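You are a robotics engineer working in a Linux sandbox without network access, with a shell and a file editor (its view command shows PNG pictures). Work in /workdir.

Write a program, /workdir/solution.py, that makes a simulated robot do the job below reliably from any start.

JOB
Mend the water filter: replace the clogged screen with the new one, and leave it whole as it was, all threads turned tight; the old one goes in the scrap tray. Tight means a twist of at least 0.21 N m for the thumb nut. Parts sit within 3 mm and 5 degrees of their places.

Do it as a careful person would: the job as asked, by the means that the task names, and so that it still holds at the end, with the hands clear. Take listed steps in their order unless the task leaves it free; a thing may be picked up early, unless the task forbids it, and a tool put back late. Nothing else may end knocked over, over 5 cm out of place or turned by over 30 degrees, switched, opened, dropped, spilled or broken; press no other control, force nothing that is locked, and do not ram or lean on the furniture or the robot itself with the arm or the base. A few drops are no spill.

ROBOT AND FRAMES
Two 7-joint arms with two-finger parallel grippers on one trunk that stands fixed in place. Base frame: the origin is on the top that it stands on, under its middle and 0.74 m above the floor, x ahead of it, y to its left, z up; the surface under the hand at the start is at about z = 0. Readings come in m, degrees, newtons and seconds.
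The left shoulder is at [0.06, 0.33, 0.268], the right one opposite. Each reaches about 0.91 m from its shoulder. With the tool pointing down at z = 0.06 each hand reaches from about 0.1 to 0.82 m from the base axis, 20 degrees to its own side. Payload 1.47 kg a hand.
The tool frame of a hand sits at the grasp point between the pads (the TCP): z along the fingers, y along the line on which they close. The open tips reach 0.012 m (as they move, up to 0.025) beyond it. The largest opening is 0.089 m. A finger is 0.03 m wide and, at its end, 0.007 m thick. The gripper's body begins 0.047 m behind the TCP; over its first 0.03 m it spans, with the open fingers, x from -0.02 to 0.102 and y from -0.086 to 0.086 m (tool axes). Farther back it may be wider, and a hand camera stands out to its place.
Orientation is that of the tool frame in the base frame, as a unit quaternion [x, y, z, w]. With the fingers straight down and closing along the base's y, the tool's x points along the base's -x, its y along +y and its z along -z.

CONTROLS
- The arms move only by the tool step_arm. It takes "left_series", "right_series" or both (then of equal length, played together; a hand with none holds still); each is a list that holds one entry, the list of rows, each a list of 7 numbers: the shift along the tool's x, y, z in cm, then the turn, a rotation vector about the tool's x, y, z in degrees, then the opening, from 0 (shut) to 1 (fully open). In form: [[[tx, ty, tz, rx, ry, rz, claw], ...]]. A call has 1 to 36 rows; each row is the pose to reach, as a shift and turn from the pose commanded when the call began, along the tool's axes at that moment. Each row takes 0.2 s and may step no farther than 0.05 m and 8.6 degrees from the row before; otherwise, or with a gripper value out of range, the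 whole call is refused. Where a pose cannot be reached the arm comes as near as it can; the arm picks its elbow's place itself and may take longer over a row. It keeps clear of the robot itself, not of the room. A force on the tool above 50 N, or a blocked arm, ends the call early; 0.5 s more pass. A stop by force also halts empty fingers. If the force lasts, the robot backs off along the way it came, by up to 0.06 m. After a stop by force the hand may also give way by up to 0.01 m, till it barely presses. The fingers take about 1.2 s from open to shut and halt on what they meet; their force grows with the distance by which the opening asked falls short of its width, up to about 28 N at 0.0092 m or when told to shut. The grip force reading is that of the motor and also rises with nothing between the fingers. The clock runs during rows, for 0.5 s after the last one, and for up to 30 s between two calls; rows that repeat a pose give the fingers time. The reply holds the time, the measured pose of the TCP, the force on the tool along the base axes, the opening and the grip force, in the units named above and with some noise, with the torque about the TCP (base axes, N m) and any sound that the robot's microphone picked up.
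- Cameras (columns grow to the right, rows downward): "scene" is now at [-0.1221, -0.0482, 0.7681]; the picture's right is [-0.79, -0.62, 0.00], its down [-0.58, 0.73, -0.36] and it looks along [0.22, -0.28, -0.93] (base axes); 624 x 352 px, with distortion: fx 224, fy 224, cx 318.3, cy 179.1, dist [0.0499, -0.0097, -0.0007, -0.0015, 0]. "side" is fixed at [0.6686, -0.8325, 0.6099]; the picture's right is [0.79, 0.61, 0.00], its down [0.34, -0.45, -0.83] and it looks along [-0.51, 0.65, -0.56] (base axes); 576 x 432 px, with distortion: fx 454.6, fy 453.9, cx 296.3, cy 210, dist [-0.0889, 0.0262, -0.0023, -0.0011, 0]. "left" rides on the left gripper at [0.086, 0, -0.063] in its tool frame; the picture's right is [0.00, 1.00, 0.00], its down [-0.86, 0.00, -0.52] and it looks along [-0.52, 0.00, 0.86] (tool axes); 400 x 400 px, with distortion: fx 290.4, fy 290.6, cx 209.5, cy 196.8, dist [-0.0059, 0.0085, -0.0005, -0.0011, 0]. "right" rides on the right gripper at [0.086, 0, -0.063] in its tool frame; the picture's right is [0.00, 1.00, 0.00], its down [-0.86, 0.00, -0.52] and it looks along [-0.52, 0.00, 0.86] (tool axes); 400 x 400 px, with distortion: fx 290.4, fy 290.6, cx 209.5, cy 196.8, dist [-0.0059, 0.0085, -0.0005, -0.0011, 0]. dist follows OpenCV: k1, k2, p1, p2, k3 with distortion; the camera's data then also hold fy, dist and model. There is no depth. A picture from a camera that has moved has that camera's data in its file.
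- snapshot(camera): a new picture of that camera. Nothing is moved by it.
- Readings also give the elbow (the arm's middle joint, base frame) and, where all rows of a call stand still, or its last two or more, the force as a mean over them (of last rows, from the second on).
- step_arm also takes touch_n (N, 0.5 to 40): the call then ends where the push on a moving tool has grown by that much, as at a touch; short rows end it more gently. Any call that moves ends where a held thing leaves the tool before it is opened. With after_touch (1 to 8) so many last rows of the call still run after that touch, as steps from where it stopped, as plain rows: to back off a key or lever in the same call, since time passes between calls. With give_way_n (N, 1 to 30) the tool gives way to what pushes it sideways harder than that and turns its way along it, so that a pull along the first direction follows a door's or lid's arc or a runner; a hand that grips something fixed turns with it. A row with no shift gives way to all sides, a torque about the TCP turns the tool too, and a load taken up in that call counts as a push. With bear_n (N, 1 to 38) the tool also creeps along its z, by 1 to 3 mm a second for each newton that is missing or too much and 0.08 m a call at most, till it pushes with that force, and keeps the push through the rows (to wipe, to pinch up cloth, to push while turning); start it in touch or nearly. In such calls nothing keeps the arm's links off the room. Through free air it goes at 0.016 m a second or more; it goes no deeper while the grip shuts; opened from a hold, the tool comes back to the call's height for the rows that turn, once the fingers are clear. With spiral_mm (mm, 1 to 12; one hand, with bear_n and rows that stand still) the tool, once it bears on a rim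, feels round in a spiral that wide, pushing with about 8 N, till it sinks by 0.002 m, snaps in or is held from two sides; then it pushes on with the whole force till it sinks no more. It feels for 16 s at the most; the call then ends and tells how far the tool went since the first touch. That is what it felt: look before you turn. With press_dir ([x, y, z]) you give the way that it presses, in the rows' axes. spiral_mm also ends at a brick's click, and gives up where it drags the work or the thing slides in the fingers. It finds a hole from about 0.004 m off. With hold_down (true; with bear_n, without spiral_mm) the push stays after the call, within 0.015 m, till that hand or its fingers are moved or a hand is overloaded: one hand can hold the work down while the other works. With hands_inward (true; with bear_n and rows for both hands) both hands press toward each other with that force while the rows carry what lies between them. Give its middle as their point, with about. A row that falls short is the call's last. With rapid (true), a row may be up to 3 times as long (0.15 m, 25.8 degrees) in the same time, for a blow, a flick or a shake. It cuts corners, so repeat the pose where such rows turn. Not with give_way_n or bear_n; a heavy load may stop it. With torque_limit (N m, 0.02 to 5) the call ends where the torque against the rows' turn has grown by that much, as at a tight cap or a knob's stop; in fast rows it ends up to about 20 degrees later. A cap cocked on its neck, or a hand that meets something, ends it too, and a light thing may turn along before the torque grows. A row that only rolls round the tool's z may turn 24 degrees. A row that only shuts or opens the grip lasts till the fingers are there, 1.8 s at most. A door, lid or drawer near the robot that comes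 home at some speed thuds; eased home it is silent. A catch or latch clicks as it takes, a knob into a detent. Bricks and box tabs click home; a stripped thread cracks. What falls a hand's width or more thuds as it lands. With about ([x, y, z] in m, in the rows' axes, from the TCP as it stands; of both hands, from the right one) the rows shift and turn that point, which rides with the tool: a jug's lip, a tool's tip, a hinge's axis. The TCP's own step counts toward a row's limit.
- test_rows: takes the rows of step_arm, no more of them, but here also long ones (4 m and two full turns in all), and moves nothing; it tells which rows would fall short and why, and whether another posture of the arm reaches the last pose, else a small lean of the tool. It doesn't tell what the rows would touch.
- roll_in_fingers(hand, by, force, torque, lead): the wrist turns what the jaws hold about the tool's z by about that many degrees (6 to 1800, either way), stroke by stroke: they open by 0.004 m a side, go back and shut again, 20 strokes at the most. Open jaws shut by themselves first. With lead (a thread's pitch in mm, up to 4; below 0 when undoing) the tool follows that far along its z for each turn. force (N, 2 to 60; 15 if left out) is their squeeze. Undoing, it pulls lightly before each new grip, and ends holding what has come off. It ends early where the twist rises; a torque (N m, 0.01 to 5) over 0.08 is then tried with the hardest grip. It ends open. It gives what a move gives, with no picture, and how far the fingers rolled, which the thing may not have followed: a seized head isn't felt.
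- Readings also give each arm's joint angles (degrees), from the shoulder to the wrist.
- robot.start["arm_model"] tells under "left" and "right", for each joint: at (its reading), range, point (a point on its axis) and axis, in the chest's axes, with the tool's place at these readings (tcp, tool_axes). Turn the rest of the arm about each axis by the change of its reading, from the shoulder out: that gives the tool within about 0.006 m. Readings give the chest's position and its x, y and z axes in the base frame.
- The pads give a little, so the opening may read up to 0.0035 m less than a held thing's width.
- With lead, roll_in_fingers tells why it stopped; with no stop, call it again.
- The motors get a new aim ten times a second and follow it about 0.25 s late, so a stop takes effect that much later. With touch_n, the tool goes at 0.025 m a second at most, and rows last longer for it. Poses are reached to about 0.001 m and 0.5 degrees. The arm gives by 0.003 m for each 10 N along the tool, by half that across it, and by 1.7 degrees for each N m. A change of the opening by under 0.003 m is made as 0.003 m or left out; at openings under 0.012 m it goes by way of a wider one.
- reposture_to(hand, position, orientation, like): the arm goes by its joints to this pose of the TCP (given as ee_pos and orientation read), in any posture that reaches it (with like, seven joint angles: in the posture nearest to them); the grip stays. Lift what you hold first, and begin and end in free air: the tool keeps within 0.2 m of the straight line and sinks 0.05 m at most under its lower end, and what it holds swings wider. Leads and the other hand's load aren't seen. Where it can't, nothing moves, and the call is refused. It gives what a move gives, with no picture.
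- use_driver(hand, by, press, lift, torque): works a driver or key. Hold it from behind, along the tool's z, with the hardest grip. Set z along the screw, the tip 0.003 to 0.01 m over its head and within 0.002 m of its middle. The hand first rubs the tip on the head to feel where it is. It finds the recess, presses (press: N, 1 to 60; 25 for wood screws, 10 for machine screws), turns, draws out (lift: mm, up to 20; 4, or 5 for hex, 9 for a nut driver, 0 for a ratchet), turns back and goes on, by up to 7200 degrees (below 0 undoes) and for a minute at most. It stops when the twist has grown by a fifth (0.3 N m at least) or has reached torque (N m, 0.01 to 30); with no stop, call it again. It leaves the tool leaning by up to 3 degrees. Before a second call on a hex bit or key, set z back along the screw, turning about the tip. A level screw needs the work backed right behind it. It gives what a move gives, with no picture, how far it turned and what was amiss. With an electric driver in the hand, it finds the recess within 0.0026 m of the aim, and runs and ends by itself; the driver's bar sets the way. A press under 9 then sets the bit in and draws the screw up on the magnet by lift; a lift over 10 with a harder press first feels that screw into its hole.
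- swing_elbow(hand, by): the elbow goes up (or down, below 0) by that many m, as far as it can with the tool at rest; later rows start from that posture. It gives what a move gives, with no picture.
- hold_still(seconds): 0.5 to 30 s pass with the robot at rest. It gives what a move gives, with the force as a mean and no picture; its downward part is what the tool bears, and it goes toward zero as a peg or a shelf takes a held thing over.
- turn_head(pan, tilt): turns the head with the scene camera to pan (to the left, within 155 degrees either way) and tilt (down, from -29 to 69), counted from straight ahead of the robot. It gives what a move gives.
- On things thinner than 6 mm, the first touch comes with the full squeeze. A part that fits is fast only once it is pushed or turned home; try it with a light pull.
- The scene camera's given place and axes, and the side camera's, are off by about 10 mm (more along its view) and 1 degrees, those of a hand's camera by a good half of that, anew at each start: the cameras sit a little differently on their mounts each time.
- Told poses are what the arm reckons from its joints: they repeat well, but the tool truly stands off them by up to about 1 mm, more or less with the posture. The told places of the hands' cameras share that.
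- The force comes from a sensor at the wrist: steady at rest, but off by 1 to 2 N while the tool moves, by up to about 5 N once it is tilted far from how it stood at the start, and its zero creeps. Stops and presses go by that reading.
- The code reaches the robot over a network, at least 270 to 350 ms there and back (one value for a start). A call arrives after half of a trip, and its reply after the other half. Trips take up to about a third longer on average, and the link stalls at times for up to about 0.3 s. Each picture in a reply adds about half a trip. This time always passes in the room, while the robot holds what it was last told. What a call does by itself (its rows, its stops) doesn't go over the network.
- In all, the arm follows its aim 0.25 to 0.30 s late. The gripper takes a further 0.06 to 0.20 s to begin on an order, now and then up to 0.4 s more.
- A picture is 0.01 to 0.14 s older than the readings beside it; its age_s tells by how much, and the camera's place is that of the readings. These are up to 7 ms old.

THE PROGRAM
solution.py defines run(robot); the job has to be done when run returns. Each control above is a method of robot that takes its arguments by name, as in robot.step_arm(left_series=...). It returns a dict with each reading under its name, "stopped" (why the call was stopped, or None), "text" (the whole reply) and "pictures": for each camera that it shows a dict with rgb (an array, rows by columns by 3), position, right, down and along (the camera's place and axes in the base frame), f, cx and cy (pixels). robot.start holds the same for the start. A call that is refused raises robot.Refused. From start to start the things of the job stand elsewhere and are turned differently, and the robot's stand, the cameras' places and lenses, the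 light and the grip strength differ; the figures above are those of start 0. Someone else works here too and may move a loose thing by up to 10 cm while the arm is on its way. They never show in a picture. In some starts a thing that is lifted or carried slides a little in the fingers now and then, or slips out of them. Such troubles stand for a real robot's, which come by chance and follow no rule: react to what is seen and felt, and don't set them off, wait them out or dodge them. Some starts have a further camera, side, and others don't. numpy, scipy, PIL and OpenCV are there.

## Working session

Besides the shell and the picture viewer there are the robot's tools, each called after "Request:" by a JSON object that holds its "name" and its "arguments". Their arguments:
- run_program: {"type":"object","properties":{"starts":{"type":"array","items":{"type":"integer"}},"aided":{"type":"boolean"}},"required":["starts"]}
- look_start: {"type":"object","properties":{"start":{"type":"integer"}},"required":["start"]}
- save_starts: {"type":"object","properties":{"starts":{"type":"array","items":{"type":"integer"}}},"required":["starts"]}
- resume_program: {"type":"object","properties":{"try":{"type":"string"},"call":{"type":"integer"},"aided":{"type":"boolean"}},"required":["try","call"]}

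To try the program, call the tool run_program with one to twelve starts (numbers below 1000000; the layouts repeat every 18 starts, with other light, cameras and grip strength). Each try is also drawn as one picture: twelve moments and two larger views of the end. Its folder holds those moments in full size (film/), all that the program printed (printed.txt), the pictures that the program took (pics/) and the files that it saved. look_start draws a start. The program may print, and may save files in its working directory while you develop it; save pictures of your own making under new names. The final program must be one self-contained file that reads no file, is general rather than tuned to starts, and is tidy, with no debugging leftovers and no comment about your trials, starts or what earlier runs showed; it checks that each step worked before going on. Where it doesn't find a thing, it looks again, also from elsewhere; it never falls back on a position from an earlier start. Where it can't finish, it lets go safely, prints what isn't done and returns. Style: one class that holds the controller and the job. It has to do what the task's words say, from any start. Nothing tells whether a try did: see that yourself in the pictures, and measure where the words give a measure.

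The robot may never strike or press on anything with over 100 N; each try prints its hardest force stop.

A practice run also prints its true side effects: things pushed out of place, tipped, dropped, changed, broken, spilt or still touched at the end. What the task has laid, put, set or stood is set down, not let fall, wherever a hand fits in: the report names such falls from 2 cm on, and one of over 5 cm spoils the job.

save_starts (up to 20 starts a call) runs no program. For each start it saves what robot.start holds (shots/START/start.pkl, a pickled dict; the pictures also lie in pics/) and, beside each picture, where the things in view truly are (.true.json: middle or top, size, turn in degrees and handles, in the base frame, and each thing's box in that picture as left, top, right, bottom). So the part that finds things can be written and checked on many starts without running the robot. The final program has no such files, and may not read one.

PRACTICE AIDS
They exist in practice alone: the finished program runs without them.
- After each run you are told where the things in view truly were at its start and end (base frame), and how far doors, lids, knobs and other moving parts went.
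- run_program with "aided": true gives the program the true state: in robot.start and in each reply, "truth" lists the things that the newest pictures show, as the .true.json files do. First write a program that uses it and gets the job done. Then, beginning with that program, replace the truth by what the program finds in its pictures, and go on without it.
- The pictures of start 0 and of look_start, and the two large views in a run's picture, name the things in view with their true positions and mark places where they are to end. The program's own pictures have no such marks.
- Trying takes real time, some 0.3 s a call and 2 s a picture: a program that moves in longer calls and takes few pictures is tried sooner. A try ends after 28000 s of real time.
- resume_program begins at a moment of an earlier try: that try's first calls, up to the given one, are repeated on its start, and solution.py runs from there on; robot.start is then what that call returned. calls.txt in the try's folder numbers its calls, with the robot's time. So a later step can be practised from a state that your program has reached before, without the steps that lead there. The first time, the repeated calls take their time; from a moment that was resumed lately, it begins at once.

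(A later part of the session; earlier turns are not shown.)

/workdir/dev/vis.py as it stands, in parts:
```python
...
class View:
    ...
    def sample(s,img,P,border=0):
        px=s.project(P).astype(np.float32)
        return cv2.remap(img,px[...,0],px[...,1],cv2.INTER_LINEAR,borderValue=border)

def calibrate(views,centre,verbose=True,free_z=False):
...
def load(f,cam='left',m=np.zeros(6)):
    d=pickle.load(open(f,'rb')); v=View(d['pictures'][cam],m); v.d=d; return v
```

Request:
{"name": "run_program", "arguments": {"starts": [20,21,26,32,33,34,35,114,225,336,442,559], "aided": true}}

```text
start 20: the program ran to its end; ended at 618 s after 143 calls; force stops 0; side effects: none; picture: runs/008_start20/film.png
truly, at the start (base frame, m): new screen middle [0.095, 0.086, 0.031], turned -38.0 degrees; filter bowl middle [0.205, 0.065, 0.083], turned -90.0 degrees; thumb nut middle [0.205, 0.065, 0.128], turned -90.0 degrees; clogged screen middle [0.205, 0.065, 0.079], turned -90.0 degrees; scrap tray top [0.117, -0.168, 0.004], turned -111.0 degrees; leaflet middle [0.545, 0.022, 0.133], turned -95.0 degrees
truly, at the end (base frame, m): new screen middle [0.205, 0.065, 0.079], turned -105.0 degrees; filter bowl middle [0.205, 0.065, 0.083], turned -86.0 degrees; thumb nut middle [0.205, 0.065, 0.128], turned -136.0 degrees; clogged screen middle [0.144, -0.156, 0.022], turned 158.0 degrees; scrap tray top [0.117, -0.168, 0.004], turned -111.0 degrees; scrap tray middle [0.117, -0.168, 0.015], turned -111.0 degrees; leaflet middle [0.545, 0.022, 0.133], turned -95.0 degrees

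start 21: the program ran to its end; ended at 638 s after 149 calls; force stops 0; side effects: none; picture: runs/008_start21/film.png
truly, at the start (base frame, m): new screen middle [0.181, 0.216, 0.031], turned 137.0 degrees; filter bowl middle [0.205, 0.065, 0.083], turned -90.0 degrees; thumb nut middle [0.205, 0.065, 0.128], turned -90.0 degrees; clogged screen middle [0.205, 0.065, 0.079], turned -90.0 degrees; scrap tray top [0.233, -0.144, 0.004], turned -55.0 degrees; leaflet middle [0.54, 0.099, 0.133], turned -79.0 degrees; scrap tray middle [0.233, -0.144, 0.015], turned -55.0 degrees
truly, at the end (base frame, m): new screen middle [0.205, 0.064, 0.079], turned 119.0 degrees; filter bowl middle [0.205, 0.064, 0.083], turned -106.0 degrees; thumb nut middle [0.205, 0.065, 0.128], turned -135.0 degrees; clogged screen middle [0.233, -0.144, 0.035], turned -99.0 degrees; scrap tray top [0.233, -0.144, 0.004], turned -55.0 degrees; scrap tray middle [0.233, -0.144, 0.015], turned -55.0 degrees; leaflet middle [0.54, 0.099, 0.133], turned -79.0 degrees

start 26: the program ran to its end; ended at 632 s after 148 calls; force stops 0; side effects: none; picture: runs/008_start26/film.png
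truly, at the start (base frame, m): new screen middle [0.087, 0.029, 0.031], turned 9.0 degrees; filter bowl middle [0.205, 0.065, 0.083], turned -90.0 degrees; thumb nut middle [0.205, 0.065, 0.128], turned -90.0 degrees; clogged screen middle [0.205, 0.065, 0.079], turned -90.0 degrees; scrap tray top [0.153, -0.113, 0.004], turned -65.0 degrees; leaflet middle [0.522, -0.048, 0.133], turned -109.0 degrees
truly, at the end (base frame, m): new screen middle [0.206, 0.065, 0.079], turned -52.0 degrees; filter bowl middle [0.205, 0.064, 0.083], turned -14.0 degrees; thumb nut middle [0.205, 0.065, 0.128], turned -138.0 degrees; clogged screen middle [0.153, -0.113, 0.035], turned -107.0 degrees; scrap tray top [0.153, -0.113, 0.004], turned -65.0 degrees; scrap tray middle [0.153, -0.113, 0.015], turned -65.0 degrees; leaflet middle [0.522, -0.048, 0.133], turned -109.0 degrees

start 32: the program ran to its end; ended at 633 s after 149 calls; force stops 0; side effects: none; picture: runs/008_start32/film.png
truly, at the start (base frame, m): new screen middle [0.174, 0.017, 0.031], turned -39.0 degrees; filter bowl middle [0.24, -0.163, 0.083], turned -45.0 degrees; thumb nut middle [0.24, -0.163, 0.128], turned -45.0 degrees; clogged screen middle [0.24, -0.163, 0.079], turned -45.0 degrees; scrap tray top [0.378, -0.293, 0.004], turned -72.0 degrees; leaflet middle [0.456, -0.067, 0.133], turned -47.0 degrees; scrap tray middle [0.378, -0.293, 0.015], turned -72.0 degrees
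truly, at the end (base frame, m): new screen middle [0.241, -0.162, 0.079], turned -153.0 degrees; filter bowl middle [0.241, -0.162, 0.083], turned -45.0 degrees; thumb nut middle [0.24, -0.163, 0.128], turned -85.0 degrees; clogged screen middle [0.379, -0.292, 0.035], turned -77.0 degrees; scrap tray top [0.378, -0.293, 0.004], turned -72.0 degrees; leaflet middle [0.456, -0.067, 0.133], turned -47.0 degrees; scrap tray middle [0.378, -0.293, 0.015], turned -72.0 degrees

start 33: the program ran to its end; ended at 623 s after 144 calls; force stops 0; side effects: none; picture: runs/008_start33/film.png
truly, at the start (base frame, m): new screen middle [0.095, 0.15, 0.031], turned 21.0 degrees; filter bowl middle [0.205, 0.065, 0.083], turned -90.0 degrees; thumb nut middle [0.205, 0.065, 0.128], turned -90.0 degrees; clogged screen middle [0.205, 0.065, 0.079], turned -90.0 degrees; scrap tray top [0.198, -0.194, 0.004], turned -92.0 degrees; leaflet middle [0.496, 0.118, 0.133], turned -75.0 degrees; scrap tray middle [0.198, -0.194, 0.015], turned -92.0 degrees
truly, at the end (base frame, m): new screen middle [0.205, 0.064, 0.079], turned -46.0 degrees; filter bowl middle [0.205, 0.064, 0.083], turned -90.0 degrees; thumb nut middle [0.205, 0.065, 0.128], turned -133.0 degrees; clogged screen middle [0.199, -0.19, 0.035], turned -104.0 degrees; scrap tray top [0.198, -0.194, 0.004], turned -92.0 degrees; leaflet middle [0.496, 0.118, 0.133], turned -75.0 degrees; scrap tray middle [0.198, -0.194, 0.015], turned -92.0 degrees

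start 34: the program ran to its end; ended at 620 s after 144 calls; force stops 0; side effects: none; picture: runs/008_start34/film.png
truly, at the start (base frame, m): new screen middle [0.309, 0.258, 0.031], turned 149.0 degrees; filter bowl middle [0.205, 0.065, 0.083], turned -90.0 degrees; thumb nut middle [0.205, 0.065, 0.128], turned -90.0 degrees; clogged screen middle [0.205, 0.065, 0.079], turned -90.0 degrees; scrap tray top [0.175, -0.141, 0.004], turned -61.0 degrees; leaflet middle [0.525, 0.117, 0.133], turned -77.0 degrees; scrap tray middle [0.175, -0.141, 0.015], turned -61.0 degrees
truly, at the end (base frame, m): new screen middle [0.205, 0.065, 0.079], turned -171.0 degrees; filter bowl middle [0.205, 0.064, 0.083], turned -90.0 degrees; thumb nut middle [0.205, 0.065, 0.128], turned -130.0 degrees; clogged screen middle [0.175, -0.142, 0.035], turned -105.0 degrees; scrap tray top [0.175, -0.141, 0.004], turned -61.0 degrees; scrap tray middle [0.175, -0.141, 0.015], turned -61.0 degrees; leaflet middle [0.525, 0.117, 0.133], turned -77.0 degrees

start 35: the program ran to its end; ended at 612 s after 143 calls; force stops 0; side effects: none; picture: runs/008_start35/film.png
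truly, at the start (base frame, m): new screen middle [0.064, 0.089, 0.031], turned -166.0 degrees; filter bowl middle [0.205, 0.065, 0.083], turned -90.0 degrees; thumb nut middle [0.205, 0.065, 0.128], turned -90.0 degrees; clogged screen middle [0.205, 0.065, 0.079], turned -90.0 degrees; scrap tray top [0.146, -0.096, 0.004], turned -113.0 degrees; leaflet middle [0.526, 0.147, 0.133], turned -82.0 degrees
truly, at the end (base frame, m): new screen middle [0.205, 0.065, 0.079], turned 136.0 degrees; filter bowl middle [0.205, 0.064, 0.083], turned -89.0 degrees; thumb nut middle [0.205, 0.065, 0.128], turned -133.0 degrees; clogged screen middle [0.145, -0.096, 0.035], turned -62.0 degrees; scrap tray top [0.146, -0.096, 0.004], turned -113.0 degrees; scrap tray middle [0.146, -0.096, 0.015], turned -113.0 degrees; leaflet middle [0.526, 0.147, 0.133], turned -82.0 degrees

start 114: the program ran to its end; ended at 611 s after 144 calls; force stops 0; side effects: none; picture: runs/008_start114/film.png
truly, at the start (base frame, m): new screen middle [0.364, 0.168, 0.031], turned -67.0 degrees; filter bowl middle [0.205, 0.065, 0.083], turned -90.0 degrees; thumb nut middle [0.205, 0.065, 0.128], turned -90.0 degrees; clogged screen middle [0.205, 0.065, 0.079], turned -90.0 degrees; scrap tray top [0.254, -0.144, 0.004], turned -69.0 degrees; leaflet middle [0.51, -0.035, 0.133], turned -90.0 degrees; scrap tray middle [0.254, -0.144, 0.015], turned -69.0 degrees
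truly, at the end (base frame, m): new screen middle [0.205, 0.065, 0.079], turned -16.0 degrees; filter bowl middle [0.206, 0.064, 0.083], turned -90.0 degrees; thumb nut middle [0.205, 0.065, 0.128], turned -135.0 degrees; clogged screen middle [0.253, -0.145, 0.035], turned -96.0 degrees; scrap tray top [0.254, -0.144, 0.004], turned -69.0 degrees; scrap tray middle [0.254, -0.144, 0.015], turned -69.0 degrees; leaflet middle [0.51, -0.035, 0.133], turned -90.0 degrees

start 225: the program ran to its end; ended at 467 s after 135 calls; force stops 0; side effects: none; picture: runs/008_start225/film.png
truly, at the start (base frame, m): new screen middle [0.11, -0.077, 0.031], turned -124.0 degrees; filter bowl middle [0.24, -0.163, 0.083], turned -45.0 degrees; thumb nut middle [0.24, -0.163, 0.128], turned -45.0 degrees; clogged screen middle [0.24, -0.163, 0.079], turned -45.0 degrees; scrap tray top [0.39, -0.346, 0.004], turned -16.0 degrees; leaflet middle [0.485, -0.053, 0.133], turned -34.0 degrees; scrap tray middle [0.39, -0.346, 0.015], turned -16.0 degrees
truly, at the end (base frame, m): new screen middle [0.241, -0.162, 0.079], turned -75.0 degrees; filter bowl middle [0.241, -0.162, 0.083], turned -40.0 degrees; thumb nut middle [0.148, 0.061, 0.01], turned -122.0 degrees; clogged screen middle [0.391, -0.345, 0.035], turned -90.0 degrees; scrap tray top [0.39, -0.346, 0.004], turned -16.0 degrees; leaflet middle [0.485, -0.053, 0.133], turned -34.0 degrees; scrap tray middle [0.39, -0.346, 0.015], turned -16.0 degrees

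start 336: the program ran to its end; ended at 639 s after 150 calls; force stops 0; side effects: none; picture: runs/008_start336/film.png
truly, at the start (base frame, m): new screen middle [0.35, -0.129, 0.031], turned 33.0 degrees; filter bowl middle [0.24, -0.163, 0.083], turned -45.0 degrees; thumb nut middle [0.24, -0.163, 0.128], turned -45.0 degrees; clogged screen middle [0.24, -0.163, 0.079], turned -45.0 degrees; scrap tray top [0.301, -0.323, 0.004], turned -67.0 degrees; leaflet middle [0.485, 0.045, 0.133], turned -53.0 degrees; scrap tray middle [0.301, -0.323, 0.015], turned -67.0 degrees
truly, at the end (base frame, m): new screen middle [0.241, -0.162, 0.079], turned -59.0 degrees; filter bowl middle [0.241, -0.164, 0.083], turned -45.0 degrees; thumb nut middle [0.24, -0.163, 0.128], turned -86.0 degrees; clogged screen middle [0.303, -0.323, 0.035], turned -86.0 degrees; scrap tray top [0.301, -0.323, 0.004], turned -67.0 degrees; scrap tray middle [0.301, -0.323, 0.015], turned -67.0 degrees; leaflet middle [0.485, 0.045, 0.133], turned -53.0 degrees

start 442: the program ran to its end; ended at 629 s after 144 calls; force stops 0; side effects: none; picture: runs/008_start442/film.png
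truly, at the start (base frame, m): new screen middle [0.267, 0.262, 0.031], turned 118.0 degrees; filter bowl middle [0.191, 0.113, 0.083], turned -135.0 degrees; thumb nut middle [0.191, 0.113, 0.128], turned -135.0 degrees; clogged screen middle [0.191, 0.113, 0.079], turned -135.0 degrees; scrap tray top [0.13, -0.101, 0.004], turned -143.0 degrees; leaflet middle [0.411, 0.06, 0.133], turned -128.0 degrees; scrap tray middle [0.13, -0.101, 0.015], turned -143.0 degrees
truly, at the end (base frame, m): new screen middle [0.191, 0.113, 0.079], turned 77.0 degrees; filter bowl middle [0.191, 0.112, 0.083], turned -134.0 degrees; thumb nut middle [0.191, 0.113, 0.128], turned 172.0 degrees; clogged screen middle [0.13, -0.101, 0.035], turned -114.0 degrees; scrap tray top [0.13, -0.101, 0.004], turned -143.0 degrees; leaflet middle [0.411, 0.06, 0.133], turned -128.0 degrees; scrap tray middle [0.13, -0.101, 0.015], turned -143.0 degrees

start 559: the program ran to its end; ended at 623 s after 145 calls; force stops 0; side effects: none; picture: runs/008_start559/film.png
truly, at the start (base frame, m): new screen middle [0.082, 0.121, 0.031], turned -163.0 degrees; filter bowl middle [0.205, 0.165, 0.083], turned -90.0 degrees; thumb nut middle [0.205, 0.165, 0.128], turned -90.0 degrees; clogged screen middle [0.205, 0.165, 0.079], turned -90.0 degrees; scrap tray top [0.177, -0.018, 0.004], turned -82.0 degrees; leaflet middle [0.486, 0.127, 0.133], turned -79.0 degrees; scrap tray middle [0.177, -0.018, 0.015], turned -82.0 degrees
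truly, at the end (base frame, m): new screen middle [0.206, 0.165, 0.079], turned 147.0 degrees; filter bowl middle [0.206, 0.164, 0.083], turned -91.0 degrees; thumb nut middle [0.205, 0.165, 0.128], turned -131.0 degrees; clogged screen middle [0.178, -0.017, 0.035], turned -47.0 degrees; scrap tray top [0.177, -0.018, 0.004], turned -82.0 degrees; scrap tray middle [0.177, -0.018, 0.015], turned -82.0 degrees; leaflet middle [0.486, 0.127, 0.133], turned -79.0 degrees
```

```bash
cd /workdir; grep -B3 -A2 LOST runs/008_start225/printed.txt | cut -c1-330; grep -H MOVED runs/008*/printed.txt | cut -c1-100; for d in runs/008*; do echo $d $(grep  'w 0.0[0-9]* [23]' $d/printed.txt| grep -o 'in \[.*tilt [0-9]*'  | python3 -c "
import sys,re
o=None
for l in sys.stdin:
    v=[int(x) for x in re.findall(r'-?\d+',l)]
    if (abs(v[0])>1 or v[3]>1 or v[2]>25) and v!=o: print(v,end='')
    o=v
"); done;  grep  'short\|reach' runs/008*/printed.txt | sed 's/F \[.*hand out of reach, approached as far as the arm can//' | cut -c1-200; grep -h -o 'w 0.0328 [0-9.]*' runs/00[678]*/printed.txt | sort | sed -n '1p;$p'; for d in runs/00[678]*; do ls $d/pics | grep -c side; done | xargs
```

```text
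go 445.6 [0.1831, -0.0204, 0.0277] yaw -6 F [0.0, 0.4, 0.2] Tz 0.01 w 0.0497 0.1 j7 74.5 
grip 447.5 [0.183, -0.0204, 0.0278] yaw -6 F [0.0, 0.3, 0.1] Tz 0.01 w 0.0315 27.9 j7 74.5 in [ 0.  1. 18.] tilt 0 c [0.183, -0.021, 0.01] yaw 159.0
go 450.1 [0.183, -0.021, 0.1471] yaw -6 F [0.2, 0.6, 0.2] Tz 0.0 w 0.0 12.5 j7 76.3 in [-44. -77. 137.] tilt 180 c [0.148, 0.061, 0.01] yaw -122.0 stopped in row 7 (right hand): the held thing left the tool; the commanded pose is now the measured one
LOST thumb nut
wait 454.6 [0.183, -0.0211, 0.1468] yaw -6 F [0.0, 0.4, 0.0] Tz 0.0 w 0.0 22.2 j7 76.3 in [-44. -78. 137.] tilt 180 c [0.148, 0.061, 0.01] yaw -122.0
wait 466.7 [0.183, -0.0211, 0.1468] yaw -6 F [0.1, 0.4, -0.1] Tz 0.0 w 0.0 23.0 j7 76.3 in [-44. -78. 137.] tilt 180 c [0.148, 0.061, 0.01] yaw -122.0
runs/008_start21/printed.txt:MOVED {'name': 'filter bowl', 'centre': [0.334, 0.16, 0.035], 'size': [
runs/008_start26/printed.txt:MOVED {'name': 'filter bowl', 'centre': [0.387, 0.028, 0.035], 'size': 
runs/008_start32/printed.txt:MOVED {'name': 'new screen', 'centre': [0.196, 0.085, 0.031], 'size': [
runs/008_start336/printed.txt:MOVED {'name': 'new screen', 'centre': [0.356, -0.04, 0.031], 'size': 
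runs/008_start114
runs/008_start20 [0, 0, 19, 2][0, -1, 19, 2][0, 0, 19, 2][-1, 0, 22, 2][-2, 0, 20, 3][-2, 0, 20, 0]
runs/008_start21
runs/008_start225 [-44, -78, 137, 180]
runs/008_start26
runs/008_start32
runs/008_start33 [0, 0, 17, 2][-1, 0, 17, 2][0, 0, 17, 2][0, 1, 17, 2][0, 0, 17, 2]
runs/008_start336 [-2, 0, 20, 0]
runs/008_start34
runs/008_start35 [0, 0, 26, 1][-1, 1, 26, 1][-1, 0, 26, 1]
runs/008_start442
runs/008_start559 [2, -1, 19, 0][2, 0, 19, 0][3, 0, 19, 0][2, 0, 18, 0][2, 0, 19, 0]
runs/008_start20/printed.txt:go 318.3 [0.1498, -0.1188, 0.2096] yaw -79 : row 8 (row 8: the arm would meet the other arm; shor
runs/008_start20/printed.txt:go 329.7 [0.1489, -0.1237, 0.1917] yaw -79 : row 5 (row 5: the arm would meet the other arm; shor
runs/008_start33/printed.txt:go 316.5 [0.1985, -0.1909, 0.209] yaw -75 : row 11 (row 11: the arm would meet the other arm; sh
runs/008_start33/printed.txt:go 329.6 [0.1982, -0.1902, 0.1848] yaw -75 : row 4 (row 4: the arm would meet the other arm; shor
w 0.0328 27.2
w 0.0328 28.7
2 2 2 2 2 2 2 2 2 2 2 2 2 2 2 2 2 2 2 2 2 2 2 2
```

```bash
cd /workdir; cat > /tmp/t.py <<'E'
import sys; sys.path.insert(0,'dev')
from vis import *
out=[]
for r in ('006_start0','007_start5','007_start10','008_start20','007_start1','007_start7'):
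    fs=sorted(glob.glob(f'runs/{r}/*_cal.pkl')); h=pickle.load(open(fs[0],'rb'))['hand']
    vs=[load(f,h) for f in fs]; N=vs[0].d['T']['thumb nut']['centre']
    m=calibrate(vs,N,False)
    ax=np.arange(-0.6,0.6,0.0025); G=np.stack([*np.meshgrid(N[0]-ax,N[1]-ax,indexing='ij'),np.zeros((len(ax),)*2)],-1)
    o=np.zeros(G.shape,np.uint8)
    for v in vs[:3]:
        s=v.sample(v.rgb,G); k=(s[...,0].astype(int)-s[...,2]+s[...,0]*0.2)>(o[...,0].astype(int)-o[...,2]+o[...,0]*0.2); o[k]=s[k]
    o=o[:,:,::-1].copy()
    for q in range(1,6): cv2.circle(o,(240,240),q*40,(0,255,0),1)
    out.append(o)
cv2.imwrite('/tmp/m.png',np.vstack([np.hstack(out[:3]),np.hstack(out[3:])]))
fs=sorted(glob.glob('runs/008_start225/*.pkl'))[-6:-2]
cv2.imwrite('/tmp/m2.png',np.hstack([load(f,'right').rgb[:,:,::-1] for f in fs]))
E
python3 /tmp/t.py
```

```text
(no output)
```

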